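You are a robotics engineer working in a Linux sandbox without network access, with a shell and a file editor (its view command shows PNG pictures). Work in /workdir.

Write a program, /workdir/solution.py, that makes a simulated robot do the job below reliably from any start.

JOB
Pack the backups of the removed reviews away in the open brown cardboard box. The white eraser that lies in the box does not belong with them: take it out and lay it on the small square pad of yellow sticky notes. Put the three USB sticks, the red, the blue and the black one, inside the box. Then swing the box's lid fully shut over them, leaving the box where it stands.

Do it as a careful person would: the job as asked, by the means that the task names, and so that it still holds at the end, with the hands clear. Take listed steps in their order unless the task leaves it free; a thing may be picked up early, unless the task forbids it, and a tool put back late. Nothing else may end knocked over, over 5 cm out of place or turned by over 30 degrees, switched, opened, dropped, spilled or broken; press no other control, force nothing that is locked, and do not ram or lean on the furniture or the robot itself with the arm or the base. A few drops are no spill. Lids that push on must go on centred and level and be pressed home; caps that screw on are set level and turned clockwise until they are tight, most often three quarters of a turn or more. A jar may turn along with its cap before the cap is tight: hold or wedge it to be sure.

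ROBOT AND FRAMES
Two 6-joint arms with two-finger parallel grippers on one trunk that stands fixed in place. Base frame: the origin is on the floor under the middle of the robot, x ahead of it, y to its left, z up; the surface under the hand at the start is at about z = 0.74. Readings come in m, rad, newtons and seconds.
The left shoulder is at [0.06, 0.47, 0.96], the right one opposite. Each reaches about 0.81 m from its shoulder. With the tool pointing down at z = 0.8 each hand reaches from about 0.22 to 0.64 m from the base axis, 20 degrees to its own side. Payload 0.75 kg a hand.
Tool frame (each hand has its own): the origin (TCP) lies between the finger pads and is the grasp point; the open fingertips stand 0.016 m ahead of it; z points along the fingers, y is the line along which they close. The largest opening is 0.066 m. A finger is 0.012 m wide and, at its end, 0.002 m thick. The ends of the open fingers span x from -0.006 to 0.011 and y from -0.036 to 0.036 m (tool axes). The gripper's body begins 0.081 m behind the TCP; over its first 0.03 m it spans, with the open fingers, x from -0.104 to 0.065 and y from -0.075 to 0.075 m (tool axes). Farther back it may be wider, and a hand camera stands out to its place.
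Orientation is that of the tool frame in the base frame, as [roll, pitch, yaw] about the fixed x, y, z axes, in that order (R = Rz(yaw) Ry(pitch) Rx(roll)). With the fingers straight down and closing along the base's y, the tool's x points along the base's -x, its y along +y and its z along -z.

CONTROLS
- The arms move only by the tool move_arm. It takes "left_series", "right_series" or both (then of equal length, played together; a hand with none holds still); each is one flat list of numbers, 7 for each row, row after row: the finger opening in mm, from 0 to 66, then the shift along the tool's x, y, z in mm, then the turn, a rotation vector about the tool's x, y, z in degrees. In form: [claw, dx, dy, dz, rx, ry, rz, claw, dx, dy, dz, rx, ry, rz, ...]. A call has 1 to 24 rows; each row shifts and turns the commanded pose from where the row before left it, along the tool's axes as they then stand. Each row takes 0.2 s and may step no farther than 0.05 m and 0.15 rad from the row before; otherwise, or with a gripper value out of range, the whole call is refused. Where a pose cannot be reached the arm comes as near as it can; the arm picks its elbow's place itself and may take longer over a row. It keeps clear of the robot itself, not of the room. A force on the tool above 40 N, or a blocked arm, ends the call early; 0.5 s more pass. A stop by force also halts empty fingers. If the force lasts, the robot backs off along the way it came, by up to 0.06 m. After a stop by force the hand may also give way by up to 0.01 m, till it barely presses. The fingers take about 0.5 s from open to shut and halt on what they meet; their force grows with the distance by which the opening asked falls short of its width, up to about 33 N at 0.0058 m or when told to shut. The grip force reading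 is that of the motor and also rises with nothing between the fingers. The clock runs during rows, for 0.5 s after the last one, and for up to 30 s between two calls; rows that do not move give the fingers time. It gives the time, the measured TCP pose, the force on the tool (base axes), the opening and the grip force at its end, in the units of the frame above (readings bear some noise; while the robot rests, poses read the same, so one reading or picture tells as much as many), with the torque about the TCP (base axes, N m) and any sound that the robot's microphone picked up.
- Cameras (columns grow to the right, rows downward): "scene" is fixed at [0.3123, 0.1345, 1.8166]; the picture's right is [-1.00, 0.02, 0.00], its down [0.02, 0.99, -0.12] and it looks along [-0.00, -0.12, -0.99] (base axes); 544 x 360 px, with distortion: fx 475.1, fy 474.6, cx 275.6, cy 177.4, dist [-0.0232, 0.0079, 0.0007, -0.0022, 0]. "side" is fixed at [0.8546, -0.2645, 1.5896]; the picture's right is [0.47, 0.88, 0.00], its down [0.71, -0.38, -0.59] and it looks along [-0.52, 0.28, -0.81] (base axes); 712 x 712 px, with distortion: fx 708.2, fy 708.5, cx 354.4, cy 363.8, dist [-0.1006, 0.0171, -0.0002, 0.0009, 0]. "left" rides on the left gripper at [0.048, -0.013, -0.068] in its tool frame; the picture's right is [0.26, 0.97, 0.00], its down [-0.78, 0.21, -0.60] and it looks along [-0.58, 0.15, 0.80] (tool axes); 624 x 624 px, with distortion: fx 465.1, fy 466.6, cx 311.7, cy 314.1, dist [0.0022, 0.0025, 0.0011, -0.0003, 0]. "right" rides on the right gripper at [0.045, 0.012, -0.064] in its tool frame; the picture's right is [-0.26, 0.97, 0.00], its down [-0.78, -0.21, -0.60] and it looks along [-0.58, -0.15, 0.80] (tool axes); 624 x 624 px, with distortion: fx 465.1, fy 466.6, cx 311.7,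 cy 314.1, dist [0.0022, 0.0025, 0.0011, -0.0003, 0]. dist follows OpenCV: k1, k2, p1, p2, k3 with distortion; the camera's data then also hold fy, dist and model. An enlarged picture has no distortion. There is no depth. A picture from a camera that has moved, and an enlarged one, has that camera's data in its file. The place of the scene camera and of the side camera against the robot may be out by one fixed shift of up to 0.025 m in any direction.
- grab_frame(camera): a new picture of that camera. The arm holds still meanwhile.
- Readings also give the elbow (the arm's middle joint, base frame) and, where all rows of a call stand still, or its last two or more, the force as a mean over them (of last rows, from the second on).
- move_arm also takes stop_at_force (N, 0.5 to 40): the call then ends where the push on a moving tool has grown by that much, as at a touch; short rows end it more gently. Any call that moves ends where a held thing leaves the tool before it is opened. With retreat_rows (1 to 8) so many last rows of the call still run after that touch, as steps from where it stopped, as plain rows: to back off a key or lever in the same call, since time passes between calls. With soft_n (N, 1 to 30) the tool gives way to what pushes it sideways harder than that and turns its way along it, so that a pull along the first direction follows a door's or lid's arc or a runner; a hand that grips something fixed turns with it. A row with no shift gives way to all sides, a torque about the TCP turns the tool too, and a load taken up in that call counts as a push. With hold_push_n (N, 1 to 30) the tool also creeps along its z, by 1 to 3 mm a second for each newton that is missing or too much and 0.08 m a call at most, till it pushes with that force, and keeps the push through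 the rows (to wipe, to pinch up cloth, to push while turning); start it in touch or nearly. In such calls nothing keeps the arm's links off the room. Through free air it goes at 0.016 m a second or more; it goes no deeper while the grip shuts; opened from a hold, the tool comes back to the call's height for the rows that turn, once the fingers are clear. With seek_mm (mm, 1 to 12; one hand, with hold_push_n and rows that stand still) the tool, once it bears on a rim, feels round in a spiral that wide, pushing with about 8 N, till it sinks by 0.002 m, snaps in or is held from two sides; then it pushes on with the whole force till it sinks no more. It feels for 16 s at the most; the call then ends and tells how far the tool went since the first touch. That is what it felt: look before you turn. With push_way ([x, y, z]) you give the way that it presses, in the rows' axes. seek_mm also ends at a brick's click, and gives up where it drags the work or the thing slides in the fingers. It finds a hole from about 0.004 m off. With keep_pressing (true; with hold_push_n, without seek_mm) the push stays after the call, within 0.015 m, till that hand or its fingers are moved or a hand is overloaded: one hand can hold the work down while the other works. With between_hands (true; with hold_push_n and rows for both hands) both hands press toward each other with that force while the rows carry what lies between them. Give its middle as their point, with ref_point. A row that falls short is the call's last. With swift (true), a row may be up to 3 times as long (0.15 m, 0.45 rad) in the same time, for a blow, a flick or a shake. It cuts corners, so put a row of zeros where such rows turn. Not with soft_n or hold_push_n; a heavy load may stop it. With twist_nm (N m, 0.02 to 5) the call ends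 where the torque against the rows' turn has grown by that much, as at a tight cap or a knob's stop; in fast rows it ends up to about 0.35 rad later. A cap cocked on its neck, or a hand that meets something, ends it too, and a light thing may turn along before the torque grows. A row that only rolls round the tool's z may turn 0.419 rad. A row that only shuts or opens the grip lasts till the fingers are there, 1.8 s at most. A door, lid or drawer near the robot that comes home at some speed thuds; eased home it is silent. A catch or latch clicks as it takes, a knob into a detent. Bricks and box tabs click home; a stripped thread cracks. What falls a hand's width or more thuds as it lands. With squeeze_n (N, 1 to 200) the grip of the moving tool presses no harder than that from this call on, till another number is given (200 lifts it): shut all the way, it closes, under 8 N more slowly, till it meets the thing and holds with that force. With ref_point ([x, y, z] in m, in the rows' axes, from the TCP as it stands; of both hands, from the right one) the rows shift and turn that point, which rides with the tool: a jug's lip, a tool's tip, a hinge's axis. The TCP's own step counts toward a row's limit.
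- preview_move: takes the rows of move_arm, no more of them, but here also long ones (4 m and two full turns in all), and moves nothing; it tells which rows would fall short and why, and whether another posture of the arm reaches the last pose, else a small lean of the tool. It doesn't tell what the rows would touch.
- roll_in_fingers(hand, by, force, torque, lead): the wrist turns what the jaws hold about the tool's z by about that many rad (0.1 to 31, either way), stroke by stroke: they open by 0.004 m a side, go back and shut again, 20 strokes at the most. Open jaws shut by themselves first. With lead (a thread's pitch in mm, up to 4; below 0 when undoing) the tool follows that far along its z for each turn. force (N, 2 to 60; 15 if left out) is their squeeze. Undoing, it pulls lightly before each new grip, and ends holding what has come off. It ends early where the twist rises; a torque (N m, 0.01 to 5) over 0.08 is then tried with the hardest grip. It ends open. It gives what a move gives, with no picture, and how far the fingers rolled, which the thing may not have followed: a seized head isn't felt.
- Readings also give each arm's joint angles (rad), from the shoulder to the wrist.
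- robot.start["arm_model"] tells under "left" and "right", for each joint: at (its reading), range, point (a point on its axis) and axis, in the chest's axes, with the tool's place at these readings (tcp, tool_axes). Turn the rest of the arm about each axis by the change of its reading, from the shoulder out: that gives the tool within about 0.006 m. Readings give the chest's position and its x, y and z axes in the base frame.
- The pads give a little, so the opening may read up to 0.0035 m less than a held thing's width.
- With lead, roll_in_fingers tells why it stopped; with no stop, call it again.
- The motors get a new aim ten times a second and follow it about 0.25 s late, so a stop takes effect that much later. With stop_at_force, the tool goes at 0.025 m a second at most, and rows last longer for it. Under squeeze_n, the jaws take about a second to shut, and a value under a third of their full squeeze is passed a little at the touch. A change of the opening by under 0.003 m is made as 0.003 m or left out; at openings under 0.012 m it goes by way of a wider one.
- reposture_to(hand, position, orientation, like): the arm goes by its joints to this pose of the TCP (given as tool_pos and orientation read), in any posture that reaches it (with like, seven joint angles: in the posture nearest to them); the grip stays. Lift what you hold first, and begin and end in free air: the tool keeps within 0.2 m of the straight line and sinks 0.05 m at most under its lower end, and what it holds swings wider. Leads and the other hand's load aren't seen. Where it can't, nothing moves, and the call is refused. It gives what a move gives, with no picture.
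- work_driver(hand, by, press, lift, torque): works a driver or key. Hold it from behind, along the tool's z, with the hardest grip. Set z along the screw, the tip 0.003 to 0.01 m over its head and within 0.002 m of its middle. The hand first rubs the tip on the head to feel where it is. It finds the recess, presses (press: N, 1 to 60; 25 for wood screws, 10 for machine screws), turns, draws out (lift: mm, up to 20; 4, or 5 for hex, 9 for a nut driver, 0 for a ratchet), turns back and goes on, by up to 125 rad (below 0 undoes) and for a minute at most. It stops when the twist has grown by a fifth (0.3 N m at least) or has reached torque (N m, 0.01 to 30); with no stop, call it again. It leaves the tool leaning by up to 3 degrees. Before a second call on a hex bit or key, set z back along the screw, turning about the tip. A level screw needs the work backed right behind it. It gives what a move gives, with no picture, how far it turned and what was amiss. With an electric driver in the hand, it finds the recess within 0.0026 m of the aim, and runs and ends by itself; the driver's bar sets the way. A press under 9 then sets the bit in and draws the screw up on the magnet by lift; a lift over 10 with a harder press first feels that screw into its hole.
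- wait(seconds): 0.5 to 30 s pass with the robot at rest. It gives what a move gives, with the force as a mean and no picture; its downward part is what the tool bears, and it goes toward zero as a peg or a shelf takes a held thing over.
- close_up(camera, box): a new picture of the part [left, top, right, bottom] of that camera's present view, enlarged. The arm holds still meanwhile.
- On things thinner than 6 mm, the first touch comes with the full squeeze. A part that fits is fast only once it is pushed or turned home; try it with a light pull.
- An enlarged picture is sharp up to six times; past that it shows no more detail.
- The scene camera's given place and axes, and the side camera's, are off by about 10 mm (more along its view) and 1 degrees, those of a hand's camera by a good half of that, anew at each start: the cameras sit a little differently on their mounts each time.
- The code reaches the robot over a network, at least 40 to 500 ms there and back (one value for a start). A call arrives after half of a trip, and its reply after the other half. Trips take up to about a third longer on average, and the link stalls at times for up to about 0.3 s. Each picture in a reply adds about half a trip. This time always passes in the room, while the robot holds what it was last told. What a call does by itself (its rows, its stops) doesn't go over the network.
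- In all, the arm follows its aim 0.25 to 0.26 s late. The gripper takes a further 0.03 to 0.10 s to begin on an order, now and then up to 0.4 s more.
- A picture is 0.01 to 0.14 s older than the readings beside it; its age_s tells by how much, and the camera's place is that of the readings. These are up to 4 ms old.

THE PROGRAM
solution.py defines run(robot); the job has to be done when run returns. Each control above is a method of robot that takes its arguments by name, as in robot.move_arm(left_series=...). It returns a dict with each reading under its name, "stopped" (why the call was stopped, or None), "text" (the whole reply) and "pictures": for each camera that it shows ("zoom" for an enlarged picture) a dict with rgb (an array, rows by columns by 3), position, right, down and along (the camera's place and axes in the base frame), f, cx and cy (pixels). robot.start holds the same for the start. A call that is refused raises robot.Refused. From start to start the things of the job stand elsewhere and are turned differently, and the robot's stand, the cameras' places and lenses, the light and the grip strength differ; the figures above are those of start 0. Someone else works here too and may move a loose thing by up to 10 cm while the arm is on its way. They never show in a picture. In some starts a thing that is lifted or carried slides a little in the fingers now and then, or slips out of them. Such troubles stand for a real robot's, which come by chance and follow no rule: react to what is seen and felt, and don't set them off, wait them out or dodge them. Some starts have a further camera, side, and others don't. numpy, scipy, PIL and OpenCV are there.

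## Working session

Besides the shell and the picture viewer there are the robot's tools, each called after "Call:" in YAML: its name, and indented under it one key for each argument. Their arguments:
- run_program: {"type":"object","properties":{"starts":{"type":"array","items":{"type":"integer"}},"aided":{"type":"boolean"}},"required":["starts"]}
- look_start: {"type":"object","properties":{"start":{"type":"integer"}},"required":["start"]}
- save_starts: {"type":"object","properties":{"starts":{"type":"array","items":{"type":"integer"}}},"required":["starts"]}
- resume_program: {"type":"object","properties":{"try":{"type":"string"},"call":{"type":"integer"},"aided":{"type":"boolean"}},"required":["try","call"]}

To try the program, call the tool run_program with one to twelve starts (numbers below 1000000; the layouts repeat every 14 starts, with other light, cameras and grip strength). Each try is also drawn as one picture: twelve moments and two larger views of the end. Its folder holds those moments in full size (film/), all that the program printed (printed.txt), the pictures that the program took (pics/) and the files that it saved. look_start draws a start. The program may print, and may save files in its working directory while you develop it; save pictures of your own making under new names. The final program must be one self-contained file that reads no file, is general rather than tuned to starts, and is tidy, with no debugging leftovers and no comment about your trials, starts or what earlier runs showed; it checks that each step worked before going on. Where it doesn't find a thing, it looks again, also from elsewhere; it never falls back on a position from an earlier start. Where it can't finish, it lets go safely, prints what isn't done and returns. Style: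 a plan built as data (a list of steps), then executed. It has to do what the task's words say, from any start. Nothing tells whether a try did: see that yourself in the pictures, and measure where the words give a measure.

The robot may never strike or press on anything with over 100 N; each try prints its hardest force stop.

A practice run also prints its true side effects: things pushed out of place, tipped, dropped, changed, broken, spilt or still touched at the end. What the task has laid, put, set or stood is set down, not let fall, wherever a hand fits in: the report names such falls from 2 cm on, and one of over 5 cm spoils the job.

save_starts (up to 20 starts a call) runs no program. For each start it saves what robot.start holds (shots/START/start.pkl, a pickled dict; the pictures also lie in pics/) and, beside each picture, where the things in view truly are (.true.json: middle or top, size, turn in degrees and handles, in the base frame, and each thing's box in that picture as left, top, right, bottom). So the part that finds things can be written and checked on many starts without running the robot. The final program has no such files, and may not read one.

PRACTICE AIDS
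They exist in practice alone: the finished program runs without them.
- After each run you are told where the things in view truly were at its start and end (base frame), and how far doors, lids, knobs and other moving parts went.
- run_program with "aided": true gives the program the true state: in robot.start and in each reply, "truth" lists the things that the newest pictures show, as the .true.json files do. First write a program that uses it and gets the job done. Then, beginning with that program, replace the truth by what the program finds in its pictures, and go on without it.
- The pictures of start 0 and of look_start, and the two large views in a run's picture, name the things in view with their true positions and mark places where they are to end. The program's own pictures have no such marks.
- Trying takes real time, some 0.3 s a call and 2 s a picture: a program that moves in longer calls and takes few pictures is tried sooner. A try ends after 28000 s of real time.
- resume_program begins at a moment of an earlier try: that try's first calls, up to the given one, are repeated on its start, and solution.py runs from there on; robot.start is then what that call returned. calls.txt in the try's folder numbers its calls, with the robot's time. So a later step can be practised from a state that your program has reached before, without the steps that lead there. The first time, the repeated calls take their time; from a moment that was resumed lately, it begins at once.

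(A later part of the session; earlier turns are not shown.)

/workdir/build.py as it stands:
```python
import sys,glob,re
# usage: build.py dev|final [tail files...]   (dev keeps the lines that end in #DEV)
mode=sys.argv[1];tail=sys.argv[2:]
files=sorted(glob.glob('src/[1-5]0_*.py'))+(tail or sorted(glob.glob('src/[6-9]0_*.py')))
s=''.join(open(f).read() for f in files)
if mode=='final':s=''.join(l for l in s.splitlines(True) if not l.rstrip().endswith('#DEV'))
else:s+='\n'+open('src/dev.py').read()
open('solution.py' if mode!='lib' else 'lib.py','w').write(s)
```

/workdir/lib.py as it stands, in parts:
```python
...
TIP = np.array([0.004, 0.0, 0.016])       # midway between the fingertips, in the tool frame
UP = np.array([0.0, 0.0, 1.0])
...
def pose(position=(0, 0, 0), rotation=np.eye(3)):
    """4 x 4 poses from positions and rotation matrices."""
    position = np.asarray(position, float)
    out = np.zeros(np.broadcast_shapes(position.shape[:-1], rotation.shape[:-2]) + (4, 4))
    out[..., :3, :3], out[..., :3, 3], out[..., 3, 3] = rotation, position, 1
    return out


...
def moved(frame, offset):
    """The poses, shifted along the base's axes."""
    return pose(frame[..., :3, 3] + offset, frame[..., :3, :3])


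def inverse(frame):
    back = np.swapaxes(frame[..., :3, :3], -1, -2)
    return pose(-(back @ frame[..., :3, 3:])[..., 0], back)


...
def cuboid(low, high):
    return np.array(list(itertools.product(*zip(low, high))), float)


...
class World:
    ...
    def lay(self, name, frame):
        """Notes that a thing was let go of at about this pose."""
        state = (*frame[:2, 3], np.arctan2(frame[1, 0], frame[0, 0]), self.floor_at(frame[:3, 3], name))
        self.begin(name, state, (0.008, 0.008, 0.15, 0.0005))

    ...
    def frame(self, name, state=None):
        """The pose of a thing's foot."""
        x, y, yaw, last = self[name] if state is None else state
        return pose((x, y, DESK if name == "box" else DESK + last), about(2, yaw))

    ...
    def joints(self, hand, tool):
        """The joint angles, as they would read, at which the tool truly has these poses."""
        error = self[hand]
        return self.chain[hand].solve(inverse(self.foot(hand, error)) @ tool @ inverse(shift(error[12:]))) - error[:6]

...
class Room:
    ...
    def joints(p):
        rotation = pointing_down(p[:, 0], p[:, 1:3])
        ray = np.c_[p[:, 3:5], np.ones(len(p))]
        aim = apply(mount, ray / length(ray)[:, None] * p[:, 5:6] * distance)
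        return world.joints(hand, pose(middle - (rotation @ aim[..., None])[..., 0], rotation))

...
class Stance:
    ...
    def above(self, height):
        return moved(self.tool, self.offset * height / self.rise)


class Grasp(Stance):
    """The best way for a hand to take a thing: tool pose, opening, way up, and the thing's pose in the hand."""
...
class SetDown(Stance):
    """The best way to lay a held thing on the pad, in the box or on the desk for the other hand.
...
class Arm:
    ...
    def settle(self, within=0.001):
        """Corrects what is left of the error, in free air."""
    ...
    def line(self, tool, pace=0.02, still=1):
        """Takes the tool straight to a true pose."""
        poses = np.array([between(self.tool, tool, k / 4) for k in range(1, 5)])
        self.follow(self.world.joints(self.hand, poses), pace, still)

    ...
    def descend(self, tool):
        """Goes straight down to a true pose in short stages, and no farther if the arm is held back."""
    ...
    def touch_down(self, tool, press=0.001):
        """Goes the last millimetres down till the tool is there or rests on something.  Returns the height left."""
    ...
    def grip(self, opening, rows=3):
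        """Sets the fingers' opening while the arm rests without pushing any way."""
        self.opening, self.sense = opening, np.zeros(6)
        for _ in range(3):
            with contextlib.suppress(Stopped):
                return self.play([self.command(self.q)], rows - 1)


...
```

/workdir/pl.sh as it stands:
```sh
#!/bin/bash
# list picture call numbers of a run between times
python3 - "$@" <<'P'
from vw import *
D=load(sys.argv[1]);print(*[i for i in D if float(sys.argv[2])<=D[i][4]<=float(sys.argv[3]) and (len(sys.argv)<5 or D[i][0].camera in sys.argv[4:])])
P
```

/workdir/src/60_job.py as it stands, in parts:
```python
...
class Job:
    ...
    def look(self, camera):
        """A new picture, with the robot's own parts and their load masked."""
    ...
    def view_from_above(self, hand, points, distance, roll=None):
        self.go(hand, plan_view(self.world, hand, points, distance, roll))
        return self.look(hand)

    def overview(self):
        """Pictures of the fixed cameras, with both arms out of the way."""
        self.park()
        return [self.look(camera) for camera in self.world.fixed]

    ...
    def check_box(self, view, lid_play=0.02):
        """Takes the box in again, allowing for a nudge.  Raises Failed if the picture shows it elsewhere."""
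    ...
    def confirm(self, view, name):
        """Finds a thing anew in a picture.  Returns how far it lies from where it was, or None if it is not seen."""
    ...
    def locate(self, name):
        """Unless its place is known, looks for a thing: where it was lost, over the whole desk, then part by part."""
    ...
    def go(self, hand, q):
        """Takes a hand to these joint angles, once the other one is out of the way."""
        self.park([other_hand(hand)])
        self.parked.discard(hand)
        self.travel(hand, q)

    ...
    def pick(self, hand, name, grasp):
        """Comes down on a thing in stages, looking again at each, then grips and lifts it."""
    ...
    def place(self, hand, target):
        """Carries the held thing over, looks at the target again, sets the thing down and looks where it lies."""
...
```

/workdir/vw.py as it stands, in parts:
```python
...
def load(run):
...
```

```bash
cd /workdir && ls runs runs/012_start9 && python3 build.py lib /dev/null && ./pl.sh runs/012_start9 240 330; grep -n "" runs/012_start9/log.txt | sed -n '/black stick in the box/,$p' | cut -c1-220 | head -70
```

```text
runs:
002_start0
003_start3
004_start3
005_start0
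005_start5
005_start7
008_start11
008_start14
009_start14
010_start14
010_start17
010_start19
011_start15
011_start19
011_start22
012_start1
012_start2
012_start22
012_start4
012_start6
012_start9

runs/012_start9:
calls.txt
film
film.png
log.txt
moves.pkl
pics
printed.txt
solution.py
views.pkl
157 160 165 166 168 172 173 175 179 180 182 186 187 189 193 194
133:[252] ===== put the black stick in the box
134:[252] route right 0.7 2.2 [0.1183 0.2175 0.0675 1.    ] [0.0147 0.0315 0.0677 0.0096]
135:[252] put black stick right box [ 0.6435  0.      0.      0.      0.1426 -0.      0.03   -0.      0.    ] [0.1183 0.2175 0.0675 1.    ]
136:[252] path 3 short 0.0000 trials 91
137:[260] fuse right box 0 0 0.0
138:[260] check box right False misfit 0.000
139:[260] fuse right black stick 17 39 1.9
140:[260] fuse right black stick 17 39 0.2
141:[260] strayed None
142:[260] PROBLEM the black stick is not under the hand
143:[263] path 2 short 0.0000 trials 0
144:[267] fuse scene box 87 89 3.8
145:[267] check box scene True misfit 0.019
146:[267] fuse scene black stick 26 26 0.1
147:[267] route right 0.7 2.4 [0.1186 0.2179 0.0677 1.    ] [0.0138 0.0331 0.0673 0.0086]
148:[267] put black stick right box [ 0.2224  0.      0.     -0.0001  0.1368  0.0003  0.03   -0.0001  0.0001] [0.1186 0.2179 0.0677 1.    ]
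149:[267] path 2 short 0.0000 trials 0
150:[274] fuse right box 0 0 0.0
151:[274] check box right False misfit 0.000
152:[274] fuse right black stick 14 41 2.4
153:[274] fuse right black stick 14 41 0.5
154:[274] strayed None
155:[274] PROBLEM the black stick is not under the hand
156:[277] path 2 short 0.0000 trials 0
157:[281] fuse scene box 87 89 0.3
158:[281] check box scene True misfit 0.019
159:[281] fuse scene black stick 26 26 0.1
160:[281] route right 0.7 2.5 [0.1176 0.217  0.068  1.    ] [0.0136 0.0331 0.0677 0.0082]
161:[281] put black stick right box [ 0.6474 -0.     -0.      0.      0.1263  0.0003  0.03   -0.      0.    ] [0.1176 0.217  0.068  1.    ]
162:[281] path 2 short 0.0000 trials 0
163:[288] fuse right box 0 0 0.0
164:[288] check box right False misfit 0.000
165:[288] fuse right black stick 13 38 1.9
166:[288] fuse right black stick 14 38 0.0
167:[288] strayed None
168:[288] PROBLEM the black stick is not under the hand
169:[291] path 2 short 0.0000 trials 0
170:[295] fuse scene box 87 88 0.0
171:[295] check box scene True misfit 0.019
172:[295] fuse scene black stick 26 26 0.1
173:[295] route right 0.7 2.5 [0.1193 0.2186 0.0676 1.    ] [0.0137 0.0334 0.067  0.0081]
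174:[295] put black stick right box [ 0.4133  0.     -0.      0.      0.1398 -0.      0.03    0.     -0.0001] [0.1193 0.2186 0.0676 1.    ]
175:[295] path 2 short 0.0000 trials 0
176:[302] fuse right box 0 0 0.0
177:[302] check box right False misfit 0.000
178:[302] fuse right black stick 16 40 2.1
179:[302] fuse right black stick 16 40 0.4
180:[302] strayed None
181:[302] PROBLEM the black stick is not under the hand
182:[306] path 2 short 0.0000 trials 0
183:[309] fuse scene box 88 89 0.0
184:[309] check box scene True misfit 0.019
185:[309] fuse scene black stick 26 26 0.0
186:[309] route right 0.7 2.6 [0.1184 0.2178 0.0679 1.    ] [0.0135 0.0333 0.0673 0.0081]
187:[309] put black stick right box [ 0.7721 -0.      0.     -0.      0.1315 -0.0001  0.03    0.     -0.0001] [0.1184 0.2178 0.0679 1.    ]
188:[309] path 2 short 0.0000 trials 0
189:[316] fuse right box 0 0 0.0
190:[316] check box right False misfit 0.000
191:[316] fuse right black stick 17 52 2.0
192:[316] fuse right black stick 17 52 0.5
193:[316] strayed None
194:[316] PROBLEM the black stick is not under the hand
195:[320] path 2 short 0.0000 trials 0
196:[323] fuse scene box 87 89 0.0
197:[323] check box scene True misfit 0.019
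198:[323] fuse scene black stick 26 26 0.0
199:[323] route right 0.6 2.6 [0.1165 0.216  0.0675 1.    ] [0.0135 0.0327 0.0683 0.0079]
200:[323] put black stick right box [ 0.1207  0.     -0.     -0.      0.1147 -0.0001  0.03    0.     -0.0001] [0.1165 0.216  0.0675 1.    ]
201:[323] path 2 short 0.0000 trials 0
202:[330] fuse right box 0 0 0.0
```

```bash
cd /workdir && grep -v "settle\|path\|fuse" runs/012_start6/log.txt | cut -c1-260 | head -120
```

```text
[0] ===== find the box and the things
[10] mount left 95 [-0.0051  0.0021 -0.0146 -0.0005  0.0057 -0.0104]
[26]     right [0. 0. 0. 0. 0. 0.] sd [0.02  0.015 0.02  0.04  0.045 0.05 ]
[26]     left [-0.0002  0.0019 -0.0091 -0.0133 -0.0233 -0.0085] sd [0.0106 0.0095 0.0101 0.0049 0.0048 0.0105]
[26]     box [  0.4512   0.0018 114.4724   1.8432] sd [0.0053 0.0049 0.0094 0.0066]
[26]     pad [  0.48     0.2114 172.7577   0.    ] sd [0.0058 0.0057 0.0189 0.0005]
[26]     eraser [  0.4386   0.0412 128.9373   0.004 ] sd [0.0057 0.0055 0.0251 0.0005]
[26]     red stick [  0.3335   0.2363 154.0636   0.    ] sd [0.006  0.0058 0.0408 0.0005]
[26]     blue stick [  0.5067  -0.2698 177.9138   0.    ] sd [0.0069 0.0062 0.0425 0.0005]
[26]     black stick [ 0.5308 -0.2218 43.1163  0.    ] sd [0.0066 0.006  0.0377 0.0005]
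[26] ===== look at the pad
[30] ===== lay the eraser on the pad
[30] route left 10.6 0.1 [0.0069 0.0078 0.0678 1.    ] [0.0604 0.0955 0.0816 1.    ]
[30] put eraser left pad [ 0.488  -0.0043 -0.     -0.2609 -0.0701 -0.1025  0.0127  0.0037  0.0156] [0.0069 0.0078 0.0678 1.    ]
[35] check box left True misfit 0.052
[35] strayed 0.0036549919835406437
[44] strayed 0.0005277925765933243
[47] touch [-0.3  0.8  0.5] [-15.4  17.6   5.9]
[47] down [-0.3  0.8  0.5] [-15.4  17.6   5.9]
[48] gripped 0.0218
[51] grip eraser 47 54 1.9 [ 0.0037  0.0003 -0.002  -0.0117  0.0045  0.0053]
[51] down [-0.     -0.     -1.1098  0.0024  0.0027  0.0003  0.      0.    ] [0.0603 0.097  0.08   1.    ]
[59] grip eraser 32 33 0.8 [ 0.0004 -0.0004  0.0003 -0.0087  0.0336  0.0048]
[59] check box left False misfit 0.000
[69] touch [1.3 0.4 1.1] [ 0.7 -0.5  8.3]
[69] down [1.3 0.4 1.1] [ 0.7 -0.5  8.3]
[73] check box left False misfit 0.000
[73] laid 0.0008306540695931409
[73] ===== choose the sticks' places in the box
[73] ===== put the red stick in the box
[73] route left 0.7 5.3 [0.0662 0.0915 0.0609 0.0782] [0.0139 0.0214 0.0679 0.0025]
[73] put red stick left box [ 0.2611  0.     -0.      0.      0.0939 -0.0013  0.03    0.0001  0.    ] [0.0662 0.0915 0.0609 0.0782]
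[87] check box left False misfit 0.000
[87] strayed 0.006103444802388331
[92] strayed 0.0004654031905614542
[96] touch [ 0.5 -0.5 -0.2] [ 2.9 -0.9  5.5]
[96] down [ 0.5 -0.5 -0.2] [ 2.9 -0.9  5.5]
[97] gripped 0.0167
[99] grip red stick 40 42 1.0 [ 0.0015 -0.0003 -0.0016 -0.0048  0.0041 -0.0052]
[99] down [-0.0008 -0.0006 -1.1082 -0.0133 -0.0918 -0.0052  0.0061  0.    ] [0.0127 0.0235 0.0667 0.0022]
[105] grip red stick 43 42 0.9 [ 0.     -0.0001 -0.0008 -0.0011  0.0276 -0.0152]
[105] check box left True misfit 0.032
[117] touch [ 0.9 -0.1  1.3] [-20.2  21.4   6.3]
[117] down [ 0.9 -0.1  1.3] [-20.2  21.4   6.3]
[123] check box left True misfit 0.003
[123] laid 0.0017016441642094657
[123] ===== put the blue stick in the box
[123] route right 5.0 13.9 [0.103  0.0986 0.0419 0.0068] [0.009  0.0064 0.0673 0.0048]
[123] relay right 4.6 5.5 15.9 [ 0.355  -0.1289 -1.353   0.    ]
[137] mount right 101 [ 0.0027 -0.0008  0.0071 -0.0038  0.0067  0.0123]
[150] put blue stick right box [ 0.5449 -0.0128  0.0017  0.0974 -0.3009  0.0619  0.0259 -0.0003 -0.0046] [0.1046 0.0998 0.0388 0.0066]
[157] check box right False misfit 0.000
[157] strayed 0.012029330884978037
[165] strayed 0.0022218137847359754
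[169] touch [0.9 0.2 0.7] [-10.7  -5.6   6.8]
[169] down [0.9 0.2 0.7] [-10.7  -5.6   6.8]
[170] gripped 0.0167
[173] grip blue stick 29 36 2.0 [ 0.0013  0.0002 -0.0002  0.0159 -0.01    0.0219]
[173] down [-0.0033 -0.0156 -1.6538  0.2152  0.2057 -0.0066 -0.0063  0.    ] [ 0.0093  0.0105  0.0655 -0.0006]
[179] STOPPED stopped in row 4 (right hand): the force on the tool passed its limit at 40 N (the readings are from after the stop); the commanded pose is now the measured one
[181] STOPPED stopped in row 5 (right hand): the force on the tool passed its limit at 40 N (the readings are from after the stop); the commanded pose is now the measured one
[181] PROBLEM stopped in row 5 (right hand): the force on the tool passed its limit at 40 N (the readings are from after the stop); the commanded pose is now the measured one
[183] down [-0.0033 -0.0156 -1.6538  0.2152  0.2057 -0.0066 -0.0063  0.    ] [ 0.0093  0.0105  0.0655 -0.0006]
[185] STOPPED stopped in row 3 (right hand): the force on the tool passed its limit at 40 N (the readings are from after the stop); the commanded pose is now the measured one
[187] STOPPED stopped in row 4 (right hand): the force on the tool passed its limit at 40 N (the readings are from after the stop); the commanded pose is now the measured one
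[187] PROBLEM stopped in row 4 (right hand): the force on the tool passed its limit at 40 N (the readings are from after the stop); the commanded pose is now the measured one
[189] down [-0.0033 -0.0156 -1.6538  0.2152  0.2057 -0.0066 -0.0063  0.    ] [ 0.0093  0.0105  0.0655 -0.0006]
[191] STOPPED stopped in row 3 (right hand): the force on the tool passed its limit at 40 N (the readings are from after the stop); the commanded pose is now the measured one
[193] grip blue stick 36 36 0.2 [ 0.0003  0.0001 -0.0004 -0.0001  0.0186 -0.0057]
[193] check box right True misfit 0.026
[205] touch [1.4 2.3 5.7] [-24.  -26.1   6.1]
[206] down [2.6 0.4 5.5] [-5.6 -7.2  7.6]
[208] STOPPED stopped in row 3 (right hand): the force on the tool passed its limit at 40 N (the readings are from after the stop); the commanded pose is now the measured one
[214] check box right True misfit 0.009
[214] laid 0.006322703591518175
[214] ===== put the black stick in the box
[214] route right 0.9 9.8 [0.0781 0.075  0.0435 1.    ] [0.0081 0.0077 0.0558 0.001 ]
[214] put black stick right box [-0.5086 -0.     -0.     -0.     -0.1972  0.0028  0.03    0.0001 -0.0002] [0.0781 0.075  0.0435 1.    ]
[222] STOPPED stopped in row 3 (right hand): the force on the tool passed its limit at 40 N (the readings are from after the stop); the commanded pose is now the measured one
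[223] STOPPED stopped in row 4 (right hand): the force on the tool passed its limit at 40 N (the readings are from after the stop); the commanded pose is now the measured one
[223] PROBLEM stopped in row 4 (right hand): the force on the tool passed its limit at 40 N (the readings are from after the stop); the commanded pose is now the measured one
[225] route right 0.9 9.8 [0.0781 0.075  0.0435 1.    ] [0.0081 0.0077 0.0558 0.001 ]
[225] put black stick right box [-0.5086 -0.     -0.     -0.     -0.1972  0.0028  0.03    0.0001 -0.0002] [0.0781 0.075  0.0435 1.    ]
[232] check box right False misfit 0.000
[232] strayed 0.008360941332890223
[239] strayed 0.0010670079633198556
[242] touch [0.2 0.9 0.9] [4.1 2.5 5.2]
[242] down [0.2 0.9 0.9] [4.1 2.5 5.2]
[244] gripped 0.0167
[246] grip black stick 32 47 0.6 [ 0.0005  0.0002 -0.0006  0.0134 -0.0175  0.    ]
[246] down [-0.0326 -0.0085 -1.5956  0.0821  0.0263 -0.0173 -0.0073  0.    ] [0.0076 0.0073 0.0553 0.0004]
[252] grip black stick 16 36 1.7 [-0.0055 -0.0003  0.0004 -0.0075  0.0056  0.0141]
[252] check box right True misfit 0.049
[264] touch [0.5 0.8 3.3] [-18.6 -22.7   6.6]
[265] down [1.4 1.7 3.2] [-21.6 -25.2   6.4]
[270] check box right True misfit 0.010
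[270] laid 0.0037969462806486136
[270] ===== see that the three sticks are in the box
[282] check box left True misfit 0.003
[286] check box scene True misfit 0.015
[286] ===== shut the lid
[286] lid left 1.7397782920958358 [ 0.0165  0.1105 -2.7271 -0.4069 -0.0105 -0.1848  0.1621]
[296] check box left True misfit 0.000
[307] TEXT ['heard: thud']
[308] touch [1.9 0.7 2.9] [-0.1  0.9  6.8]
[308] down [1.9 0.7 2.9] [-0.1  0.9  6.8]
[313] lid True 0.7353253360997845 0.407155364655078
[317] lid True 0.7724220028101295 0.31646107832091785
[317] ===== see that the eraser is on the pad
[319] check box left False misfit 0.108
[319] ===== take the hands clear
```

```bash
cd /workdir && ./pl.sh runs/012_start9 255 330 right; S=300 python3 evv.py v/a.png 4 012_start9:166:k 012_start9:173:k 012_start9:180:k 012_start9:187:k
```

```text
160 168 175 182 189
```

View /workdir/v/a.png

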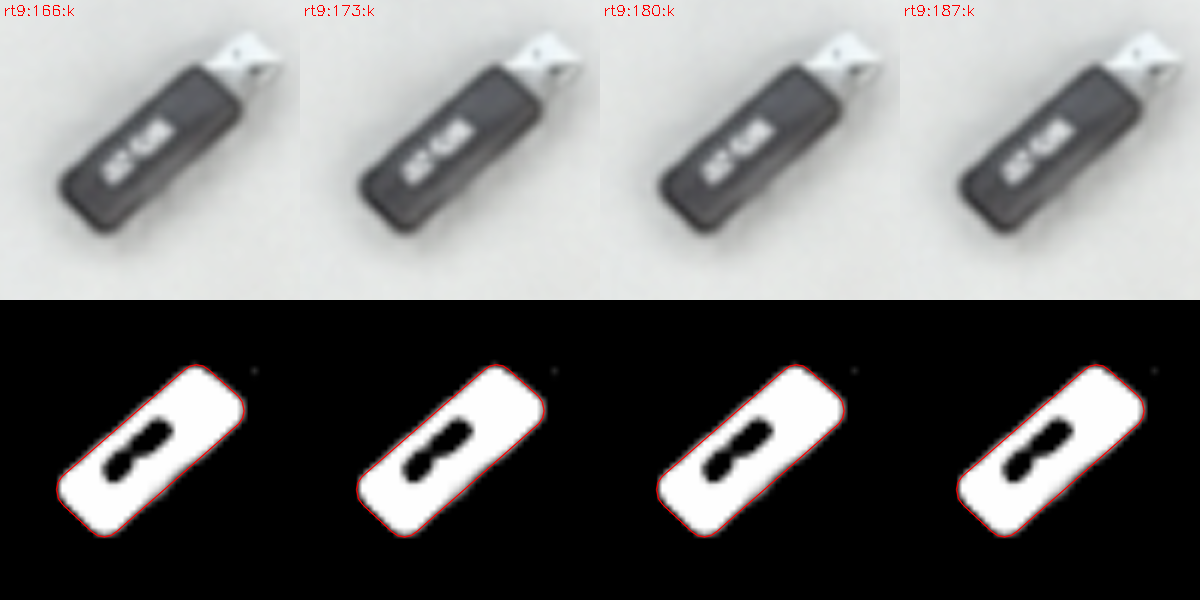

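```bash
cd /workdir && S=300 python3 evv.py v/a.png 4 012_start9:160:k 012_start9:168:k 012_start9:175:k 012_start9:189:k; python3 vw.py runs/012_start9 v/b.png 2 624 160 189
```

```text
(no output)
```

View /workdir/v/a.png

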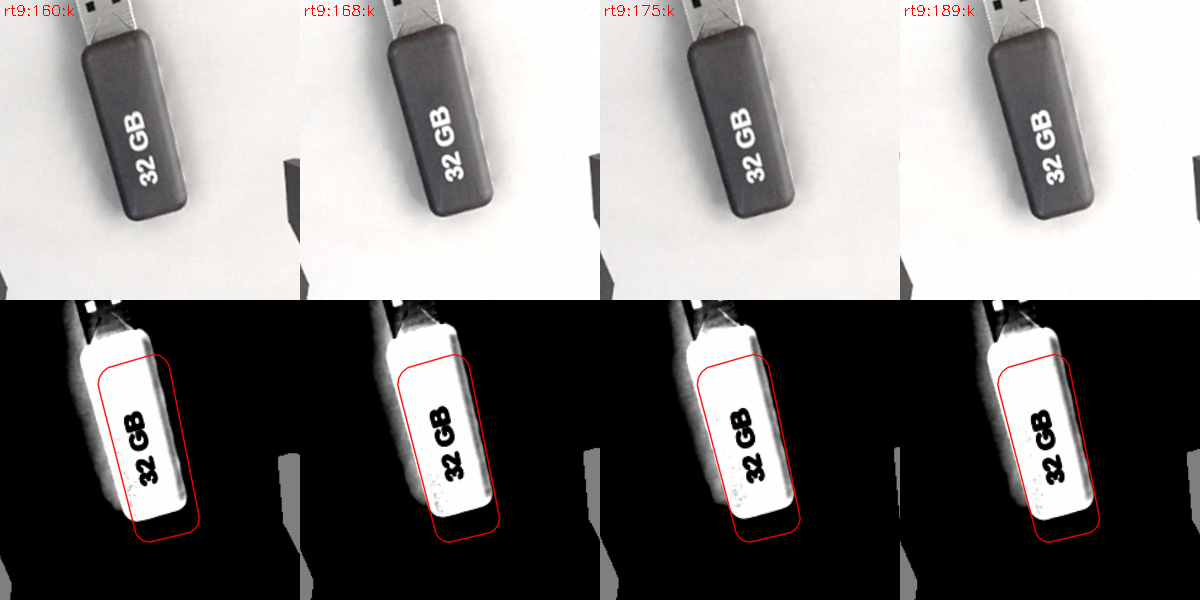

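View /workdir/v/b.png

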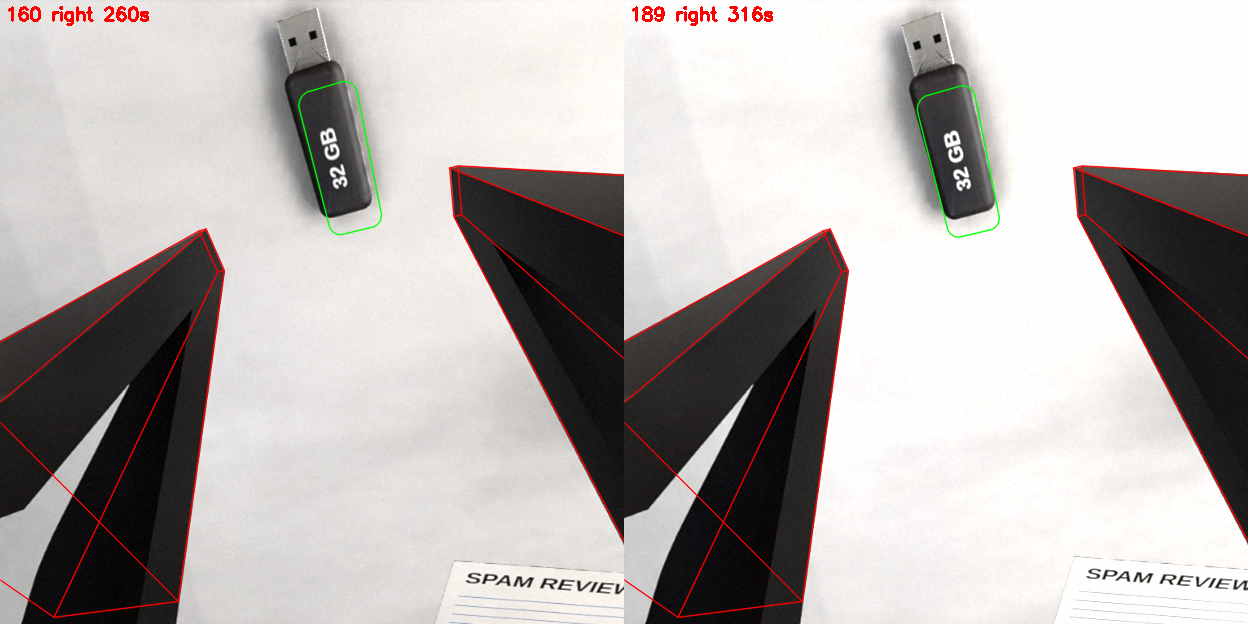

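```bash
cd /workdir && cat t7.py t4.py; grep -v "settle\|path" runs/012_start1/log.txt | cut -c1-200 | sed -n '12,60p'; cat > /tmp/a.py <<'P'
from vw import *
D=load('runs/012_start1')
for i,(v,W,a,l,t) in D.items():
    if 'eraser' in W and 'box' in W and t<200:
        f=inverse(W.frame('box'))@W.frame('eraser');print(i,v.camera,round(t),np.round(f[:2,3]*1000),round(np.degrees(np.arctan2(f[1,0],f[0,0]))),W['box'])
P
PYTHONPATH=. python3 /tmp/a.py
```

```text
# refit the small things in the hand pictures of earlier runs
from vw import *
import lib
L=[]
lib.LOG=lambda *a:L.append(a)
for run in sys.argv[1:]:
  D=load(run)
  for i,(v,W,arms,ld,t) in D.items():
    if v.camera not in HANDS: continue
    cam=W.camera(v);M=inverse(W.mount[v.camera]);v.hide(apply(M,finger_corners(arms[v.camera][1])),7)
    if v.camera in ld:
        n,g=ld[v.camera][:2];L.clear();g=fit_grip(v,n,M,g);print(i,*L[-1]);v.hide(apply(M@g,cuboid(*upright(full_size(n)))),15)
    for n in STICKS+('eraser','pad'):
        if n not in W or n in [l[0] for l in ld.values()]: continue
        c=apply(inverse(cam)@W.frame(n),[(0,0,0.005)])[0]
        if not(0.05<c[2]<0.2) or abs(c[0])>.5*c[2] or abs(c[1])>.6*c[2]: continue
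        K=W.copy();K.loosen(n,(.004,.004,.06,0));L.clear();t0=time.time();ok=K.fuse(v,n)
        print(i,*L[-1],ok,'moved',np.round((K[n]-W[n])[:2]*1000,1),'dz %.1f'%((K.camera(v)-cam)[2,3]*1000),'%.2fs'%(time.time()-t0))
from t3 import *
def true_world(s):
    st=pickle.load(open(f'shots/{s}/start.pkl','rb'));T=truth(s);W=World(st)
    g=lambda n:[t for t in T if t['name']==n]
    stt=lambda t,l:np.r_[t['centre'][:2],np.radians(t['yaw']),l]
    W.begin('box',stt(g('cardboard box')[0],LID_OPEN),[1e-3]*4)
    if g('eraser'):W.begin('eraser',stt(g('eraser')[0],FLOOR),[1e-3]*4)
    else:W.begin('eraser',np.r_[apply(W.frame('box'),[(.04,0,0)])[0,:2],W['box'][2]+.28,FLOOR],[1e-3]*4)
    if g('sticky notes'):W.begin('pad',stt(g('sticky notes')[0],0),[1e-3]*4)
    for n,t in zip(STICKS,sorted(g('usb stick'),key=lambda t:-t['centre'][1])):W.begin(n,stt(t,0),[1e-3]*4)
    return W
def fmt(g):
    return 'cost %.1f gaps %s p %s'%(g.cost,np.round(np.minimum(g.gaps*1000,99)).astype(int),np.round(g.p,3))
if __name__=='__main__':
  print(len(FINGER),len(GRIPPER),len(WRIST_LINK),len(FOREARM))
  for s in map(int,sys.argv[1:]):
    W=true_world(s);print('==',s,W['box'])
    for n in ('eraser',)+STICKS:
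        if n not in W or 'pad' not in W:continue
        h='left' if n=='eraser' or W[n][1]>0.05 else 'right';tg='pad' if n=='eraser' else 'box'
        t0=time.time();a=SetDown(W,h,n,tg);g=Grasp(W,h,n,a.pitch);d=SetDown(W,h,n,tg,g.grip)
        print(n,h,'%.1fs'%(time.time()-t0),'ideal %.1f pitch %.2f'%(a.cost,a.pitch));print('    G',fmt(g));print('    S',fmt(d))
        F=d.tool@g.grip;W.begin(n,np.r_[F[:2,3],np.arctan2(F[1,0],F[0,0]),FLOOR if tg=='box' else .01],[1e-3]*4)
    for h in HANDS:
        t0=time.time();L=LidSweep(W,h);print('lid',h,'%.1fs'%(time.time()-t0),'%.1f'%L.cost,L.p,L.depth)
[27] fuse scene red stick 20 20 0.1
[27] fuse scene blue stick 20 20 0.0
[27] fuse side black stick 60 60 0.0
[27]     right [0. 0. 0. 0. 0. 0.] sd [0.02  0.015 0.02  0.04  0.045 0.05 ]
[27]     left [-0.0175  0.0014  0.01    0.0778 -0.0044 -0.0552] sd [0.0107 0.0104 0.0116 0.006  0.0054 0.01  ]
[27]     box [  0.461    0.0114 169.4022   1.8169] sd [0.0052 0.0054 0.0093 0.0052]
[27]     pad [  0.4013   0.3355 107.8275   0.    ] sd [0.0065 0.0063 0.0225 0.0005]
[27]     eraser [0.4246 0.025  4.7582 0.004 ] sd [0.0063 0.0062 0.0317 0.0005]
[27]     red stick [0.4184 0.1969 8.2522 0.    ] sd [0.0062 0.0062 0.0578 0.0005]
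[27]     blue stick [ 0.3125 -0.0874  1.9435  0.    ] sd [0.0068 0.0064 0.0627 0.0005]
[27]     black stick [ 0.4661 -0.1438 21.2124  0.    ] sd [0.0067 0.0063 0.0233 0.0005]
[27] ===== look at the pad
[31] fuse left pad 75 75 3.5
[31] ===== lay the eraser on the pad
[31] route left 10.9 0.0 [0.0065 0.0081 0.0682 1.    ] [0.1584 0.2578 0.0749 0.0995]
[31] put eraser left pad [-0.7513 -0.0046 -0.     -0.272  -0.0247 -0.1053  0.0122 -0.0006  0.0103] [0.0065 0.0081 0.0682 1.    ]
[37] fuse left box 118 153 5.0
[37] check box left True misfit 0.056
[37] fuse left eraser 52 58 0.6
[37] strayed 0.0038413824433710894
[49] fuse left eraser 0 0 0.0
[49] fuse left eraser 0 0 0.0
[49] fuse left eraser 17 14 1.6
[49] strayed 0.08660473777492476
[49] PROBLEM the eraser lies 0.09 m from where it was
[54] route left 25.6 0.0 [0.0014 0.0039 0.0554 0.0795] [0.1756 0.2752 0.0859 0.1037]
[54] put eraser left pad [-0.441   0.0044 -0.008  -0.2316  0.1237  0.2798  0.03    0.0027  0.0273] [0.0014 0.0039 0.0554 0.0795]
[67] fuse left box 165 162 0.7
[67] check box left True misfit 0.024
[67] fuse left eraser 23 59 5.1
[67] fuse left eraser 28 58 3.8
[67] strayed None
[67] PROBLEM the eraser is not under the hand
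[77] fuse scene box 86 91 1.6
[77] check box scene True misfit 0.029
[77] fuse scene eraser 34 34 0.0
[77] route left 20.2 0.0 [0.0032 0.0071 0.0567 1.    ] [0.1604 0.2593 0.0806 0.1016]
[77] put eraser left pad [-0.3775 -0.0042  0.0062  0.2829 -0.0315 -0.2955  0.03   -0.007   0.0279] [0.0032 0.0071 0.0567 1.    ]
[87] fuse left box 77 82 0.7
[87] check box left True misfit 0.048
[87] fuse left eraser 46 56 1.2
[87] strayed 0.005381205555772193
[97] fuse left eraser 46 67 1.5
[97] strayed 0.0011381203201184442
[104] touch [ 0.5 -0.2  0.3] [-22.9  22.    2.8]
[104] down [ 0.5 -0.2  0.3] [-22.9  22.    2.8]
[105] gripped 0.0
[106] PROBLEM the fingers closed to 0 mm on the eraser
[111] route left 24.3 0.0 [0.0016 0.0048 0.0556 0.081 ] [0.1634 0.2628 0.087  0.1019]Traceback (most recent call last):
  File "/tmp/a.py", line 1, in <module>
    from vw import *
  File "/workdir/vw.py", line 2, in <module>
    from lib import *
  File "/workdir/lib.py", line 13, in <module>
    import cv2
ModuleNotFoundError: No module named 'cv2'
```

```bash
cd /workdir && echo $PYTHONPATH; cp /tmp/a.py a.py; python3 a.py; ./pl.sh runs/012_start1 30 120 left; python3 vw.py runs/012_start1 v/a.png 3 460 $(./pl.sh runs/012_start1 35 125 left)
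```

```text
21 left 31 [38. -7.] -165 [0.461  0.0114 2.9566 1.8169]
24 left 37 [38. -4.] -165 [0.4616 0.0113 2.9574 1.8164]
36 left 49 [38. -0.] -164 [0.4606 0.0113 2.9522 1.804 ]
44 left 67 [-43.  31.] 10 [0.4613 0.0121 2.9527 1.8043]
55 left 87 [-44.  24.] -165 [0.4619 0.0113 2.9632 1.8105]
64 left 97 [-42.  29.] -165 [0.4612 0.0125 2.955  1.8032]
81 left 125 [-41.  29.] -164 [0.4613 0.0125 2.955  1.803 ]
89 left 141 [-48.  44.] -156 [0.4624 0.0128 2.9551 1.8126]
96 left 149 [-50.  41.] -157 [0.4614 0.0129 2.957  1.8313]
112 left 172 [-49.  41.] -158 [0.4615 0.0129 2.9569 1.8312]
119 left 180 [-50.  43.] -162 [0.4621 0.0114 2.9509 1.8538]
21 24 36 44 55 64
```

View /workdir/v/a.png

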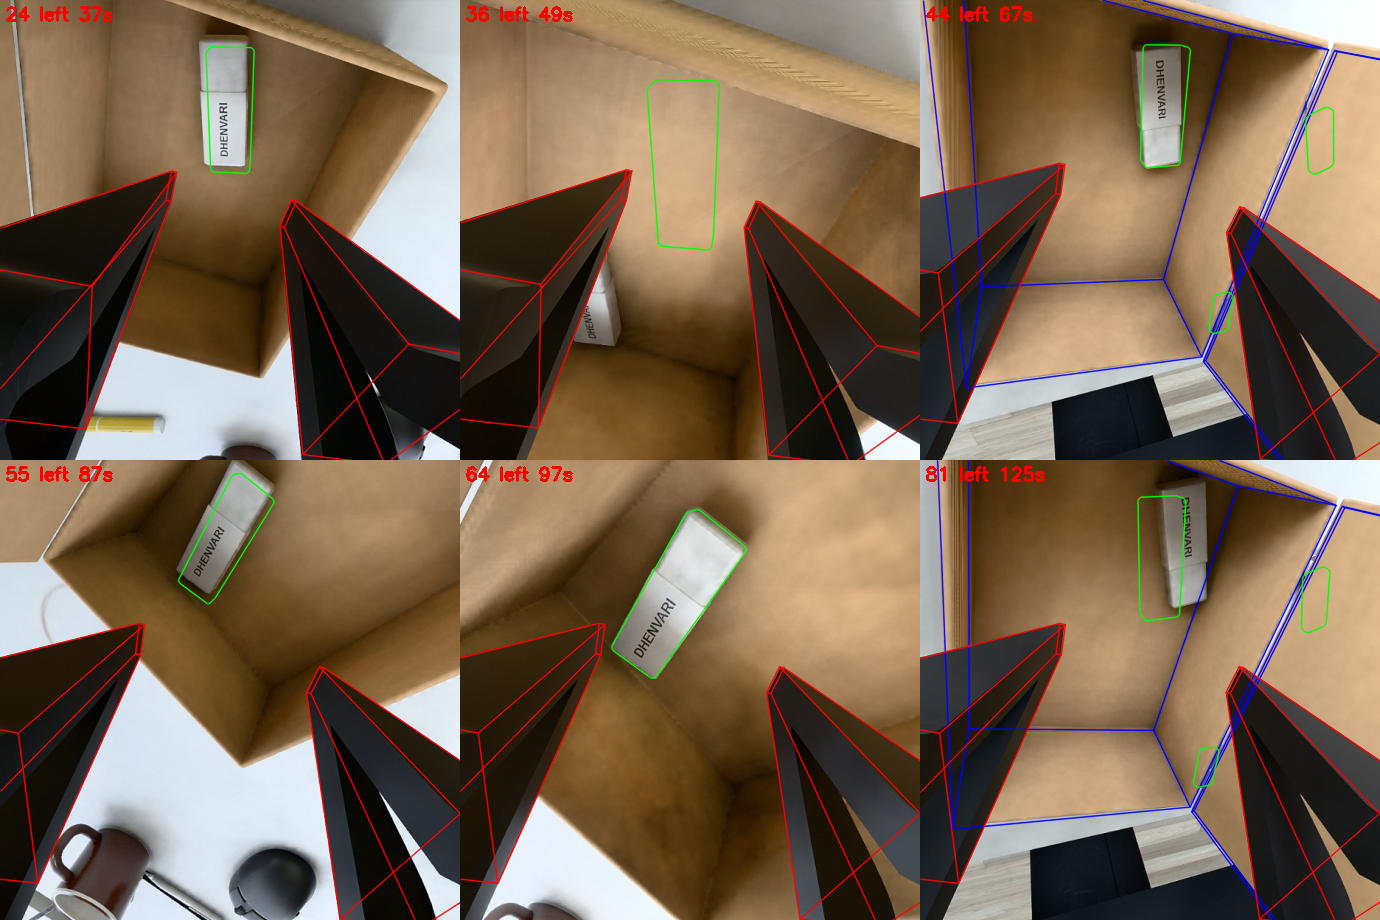

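```bash
cd /workdir && cp -r src src_012 && cat > src/x2.py <<'P'

def experiment(job):
    world, hand = job.world, "left"
    arm = job.arms[hand]
    def where():
        f = inverse(world.frame('box')) @ world.frame('eraser')
        return np.round(f[:2, 3] * 1000), round(np.degrees(np.arctan2(f[1, 0], f[0, 0]))), world['box']
    for press, stroke in ((0.001, (-0.02, 0, 0)), (0.004, (-0.02, 0, 0)), (0.002, (0, 0.018, 0)), (0.007, (0, -0.018, 0))):
        job.locate("eraser")
        grasp = Grasp(world, hand, "eraser")
        arm.opening = 0.04
        job.go(hand, world.joints(hand, grasp.above(grasp.rise)))
        view = job.look(hand); job.check_box(view); job.confirm(view, "eraser")
        print("before", *where())
        grasp = Grasp(world, hand, "eraser", None, grasp)
        tool = pose(world.frame("eraser")[:3, 3] + 0.012 * UP, grasp.tool[:3, :3]) @ pose(-TIP)
        arm.opening = 0.0
        arm.line(moved(tool, 0.08 * UP)); arm.settle(0.003)
        arm.descend(moved(tool, 0.008 * UP)); arm.settle()
        left = arm.touch_down(tool, press)
        d = world.frame("box")[:3, :3] @ stroke
        t0 = arm.tool
        try:
            arm.line(moved(tool, d - press * UP), 0.004)
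        except Stopped as s:
            print(s)
        print("press", press, "left %.4f" % left, "went", np.round(world.frame("box")[:3, :3].T @ (arm.tool - t0)[:3, 3] * 1000, 1), arm.force)
        arm.line(moved(tool, d + 0.085 * UP), 0.015)
        arm.grip(0.05)
        view = job.look(hand); job.check_box(view); job.confirm(view, "eraser")
        print("after", *where())
    grasp = Grasp(world, hand, "eraser")
    job.pick(hand, "eraser", grasp)
    at = world["pad"][:2] + (-0.02, -0.1)
    down = SetDown(world, hand, "eraser", "desk", grasp.grip)
    job.place(hand, "desk")
    at = down.place[:3, 3]
    print("laid at", at, np.arctan2(down.place[1, 0], down.place[0, 0]))
    for distance, roll in ((0.33, 0.7), (0.25, -0.7), (0.33, 1.6)):
        job.view_from_above(hand, at + cuboid((-0.08, -0.08, 0), (0.08, 0.08, 0.01)), distance, roll)
    world.lay("eraser", down.place)
    grasp = Grasp(world, hand, "eraser")
    arm.opening = grasp.opening
    job.go(hand, world.joints(hand, grasp.above(0.07)))
    job.look(hand)
    arm.line(grasp.above(0.03))
    job.look(hand)
    arm.line(grasp.above(0.07))
    job.overview()

PLAN = PLAN[:2] + [("experiment", experiment, ())]
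ATTEMPTS = 1
P
python3 build.py dev src/60_job.py src/x2.py
```

```text
(no output)
```

Call:
run_program:
  starts: [1,4,9]
  aided: true

```text
start 1: the program ran to its end; ended at 192 s after 117 calls; force stops 0; side effects: none; picture: runs/013_start1/film.png
truly, at the start (base frame, m): eraser middle [0.421, 0.015, 0.75], turned -175.0 degrees; sticky notes middle [0.401, 0.319, 0.745], turned 17.0 degrees; usb stick middle [0.41, 0.182, 0.744], turned -172.0 degrees; cardboard box middle [0.46, 0.007, 0.777], turned 169.0 degrees; usb stick middle [0.318, -0.097, 0.744], turned 2.0 degrees; usb stick middle [0.47, -0.145, 0.744], turned 21.0 degrees; box lid middle [0.444, -0.075, 0.888], turned to 105.0 degrees (shut 0.0, open 110.0)
truly, at the end (base frame, m): eraser middle [0.356, 0.14, 0.746], turned -86.0 degrees; sticky notes middle [0.401, 0.319, 0.745], turned 17.0 degrees; usb stick middle [0.41, 0.182, 0.744], turned -172.0 degrees; cardboard box middle [0.46, 0.007, 0.777], turned 169.0 degrees; usb stick middle [0.318, -0.097, 0.744], turned 2.0 degrees; usb stick middle [0.47, -0.145, 0.744], turned 21.0 degrees; box lid middle [0.444, -0.075, 0.888], turned to 105.2 degrees (shut 0.0, open 110.0)
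truly, parts that move: box lid turns from 0 (shut) to 110 (open) degrees: 105 at the start, 105 to 105.2 on the way, 105.2 at the end; down arrow key slides from 0 (shut) to 1 (open) mm: -0 at the start, -0 to -0 on the way, -0 at the end; right arrow key slides from 0 (shut) to 1 (open) mm: -0 at the start, -0 to -0 on the way, -0 at the end; up arrow key slides from 0 (shut) to 1 (open) mm: -0 at the start, -0 to -0 on the way, -0 at the end; right shift key slides from 0 (shut) to 1 (open) mm: -0 at the start, -0 to -0 on the way, -0 at the end; quote key slides from 0 (shut) to 1 (open) mm: -0 at the start, -0 to -0 on the way, -0 at the end; enter key slides from 0 (shut) to 1 (open) mm: -0 at the start, -0 to -0 on the way, -0 at the end; mouse back button slides from 0 (shut) to 1 (open) mm: -0 at the start, -0 to -0 on the way, -0 at the end
before [37. -0.] -164 [0.461  0.0124 2.9522 1.8065]
press 0.001 left 0.0006 went [-16.9  -0.4  -1. ] [-17.8  16.8   4.7]
after [32.  1.] -164 [0.4618 0.013  2.9528 1.7957]
before [28.  1.] -165 [0.4611 0.0127 2.952  1.7693]
press 0.004 left -0.0005 went [-19.5   0.7  -0.4] [-19.4  18.    7. ]
after [14.  2.] -164 [0.4607 0.0129 2.9524 1.7396]
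before [14.  3.] -164 [0.4629 0.0123 2.949  1.6992]
press 0.002 left -0.0005 went [-1.5 16.5 -0.1] [-16.2  20.1   4.7]
after [12. 12.] -163 [0.4629 0.0123 2.949  1.6993]
before [12. 13.] -163 [0.4631 0.0124 2.9515 1.6469]
press 0.007 left -0.0007 went [ -0.  -17.    0.5] [ 18.7 -19.1  -4.5]
after [10.  4.] -165 [0.4631 0.0125 2.9537 1.6047]
laid at [0.3551 0.1485 0.742 ] 1.6357044937427987
Done: the eraser is on the pad, the sticks are in the box and the lid is shut.

start 4: the program ran to its end; ended at 152 s after 95 calls; force stops 1, the hardest at 40 N; side effects: spare eraser white was dropped, not set down; picture: runs/013_start4/film.png
truly, at the start (base frame, m): eraser middle [0.454, 0.045, 0.75], turned 130.0 degrees; sticky notes middle [0.454, 0.236, 0.745], turned -88.0 degrees; usb stick middle [0.283, 0.201, 0.744], turned 49.0 degrees; cardboard box middle [0.47, 0.008, 0.777], turned 114.0 degrees; usb stick middle [0.284, -0.125, 0.744], turned 152.0 degrees; usb stick middle [0.436, -0.167, 0.744], turned -141.0 degrees; box lid middle [0.394, -0.025, 0.888], turned to 105.0 degrees (shut 0.0, open 110.0)
truly, at the end (base frame, m): eraser middle [0.26, 0.273, 0.746], turned -68.0 degrees; sticky notes middle [0.454, 0.236, 0.745], turned -88.0 degrees; usb stick middle [0.268, 0.191, 0.744], turned 82.0 degrees; cardboard box middle [0.471, 0.008, 0.777], turned 114.0 degrees; usb stick middle [0.284, -0.125, 0.744], turned 152.0 degrees; usb stick middle [0.436, -0.167, 0.744], turned -141.0 degrees; box lid middle [0.391, -0.027, 0.887], turned to 108.1 degrees (shut 0.0, open 110.0)
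truly, parts that move: box lid turns from 0 (shut) to 110 (open) degrees: 105 at the start, 105 to 108.1 on the way, 108.1 at the end; right arrow key slides from 0 (shut) to 1 (open) mm: -0 at the start, -0 to -0 on the way, -0 at the end; down arrow key slides from 0 (shut) to 1 (open) mm: -0 at the start, -0 to -0 on the way, -0 at the end; right shift key slides from 0 (shut) to 1 (open) mm: -0 at the start, -0 to -0 on the way, -0 at the end; up arrow key slides from 0 (shut) to 1 (open) mm: -0 at the start, -0 to -0 on the way, -0 at the end; mouse back button slides from 0 (shut) to 1 (open) mm: -0 at the start, -0 to -0 on the way, -0 at the end; enter key slides from 0 (shut) to 1 (open) mm: -0 at the start, -0 to -0 on the way, -0 at the end; quote key slides from 0 (shut) to 1 (open) mm: -0 at the start, -0 to -0 on the way, -0 at the end
before [39.  0.] 15 [0.4755 0.0099 1.9859 1.8353]
press 0.001 left -0.0002 went [-17.8   1.8  -3.4] [-25.5  25.1   2.9]
after [-25. -17.] 18 [0.4751 0.0104 1.9852 1.8092]
before [-25. -17.] 18 [0.4745 0.0109 1.9856 1.8069]
press 0.004 left 0.0009 went [-0.9  0.1 -0. ] [-21.6  24.1   5.7]
after [-20. -16.] 18 [0.4743 0.0108 1.9852 1.8069]
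before [-20. -15.] 18 [0.4745 0.0109 1.985  1.7977]
press 0.002 left 0.0010 went [-1.4 16.7  0. ] [ 26.4 -26.6  -6.4]
after [-21. -14.] 18 [0.4737 0.0108 1.9827 1.759 ]
before [-22. -14.] 18 [0.4736 0.0105 1.9858 1.7478]
press 0.007 left 0.0006 went [  0.4 -11.8   0.4] [-23.5  19.3   6.6]
after [-24. -24.] 17 [0.4726 0.0112 1.9883 1.7469]
experiment: stopped in row 8 (left hand): the held thing left the tool; the commanded pose is now the measured one
Not done: experiment

start 9: the program ran to its end; ended at 256 s after 134 calls; force stops 0; side effects: none; picture: runs/013_start9/film.png
truly, at the start (base frame, m): eraser middle [0.432, 0.033, 0.75], turned 12.0 degrees; sticky notes middle [0.428, 0.43, 0.745], turned -146.0 degrees; usb stick middle [0.436, 0.225, 0.744], turned 38.0 degrees; cardboard box middle [0.392, 0.036, 0.777], turned -4.0 degrees; usb stick middle [0.396, -0.101, 0.744], turned -139.0 degrees; usb stick middle [0.472, -0.18, 0.744], turned 103.0 degrees; box lid middle [0.398, 0.119, 0.888], turned to 105.0 degrees (shut 0.0, open 110.0)
truly, at the end (base frame, m): eraser middle [0.342, 0.234, 0.746], turned 61.0 degrees; sticky notes middle [0.428, 0.43, 0.745], turned -146.0 degrees; usb stick middle [0.436, 0.225, 0.744], turned 38.0 degrees; cardboard box middle [0.392, 0.034, 0.777], turned -5.0 degrees; usb stick middle [0.396, -0.101, 0.744], turned -139.0 degrees; usb stick middle [0.472, -0.18, 0.744], turned 103.0 degrees; box lid middle [0.399, 0.123, 0.886], turned to 109.9 degrees (shut 0.0, open 110.0)
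truly, parts that move: box lid turns from 0 (shut) to 110 (open) degrees: 105 at the start, 105 to 109.9 on the way, 109.9 at the end; down arrow key slides from 0 (shut) to 1 (open) mm: -0 at the start, -0 to -0 on the way, -0 at the end; right arrow key slides from 0 (shut) to 1 (open) mm: -0 at the start, -0 to -0 on the way, -0 at the end; up arrow key slides from 0 (shut) to 1 (open) mm: -0 at the start, -0 to -0 on the way, -0 at the end; right shift key slides from 0 (shut) to 1 (open) mm: -0 at the start, -0 to -0 on the way, -0 at the end; letter z key slides from 0 (shut) to 1 (open) mm: -0 at the start, -0 to -0 on the way, -0 at the end; letter f key slides from 0 (shut) to 1 (open) mm: -0 at the start, -0 to -0 on the way, -0 at the end; control key slides from 0 (shut) to 1 (open) mm: -0 at the start, -0 to -0 on the way, -0 at the end
before [41.  0.] 16 [0.3969 0.033  6.2375 1.8482]
press 0.001 left 0.0008 went [-19.6  -0.7   0.1] [ 15.6 -22.2  -6.7]
after [36.  1.] 16 [0.3973 0.0329 6.2411 1.8389]
before [40.  2.] 15 [0.3986 0.0346 6.2435 1.8172]
press 0.004 left 0.0010 went [-19.8  -1.3   0.2] [ 12.2 -18.2  -4.6]
after [25. -0.] 15 [0.3986 0.0338 6.2389 1.7933]
before [25. -0.] 15 [0.3982 0.034  6.2412 1.7695]
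press 0.002 left 0.0008 went [ 0.3 16.8  1.7] [ 13.5 -21.7  -7.5]
after [24. -1.] 15 [0.3989 0.0351 6.2329 1.8328]
before [24. -1.] 15 [0.3978 0.0359 6.2314 1.8227]
press 0.007 left 0.0001 went [  1.4 -18.7  -0.3] [-13.   23.7   9.7]
after [ 29. -18.] 15 [0.3971 0.0368 6.2346 1.8865]
laid at [0.355  0.2136 0.7419] 1.2638539571448704
Done: the eraser is on the pad, the sticks are in the box and the lid is shut.
```

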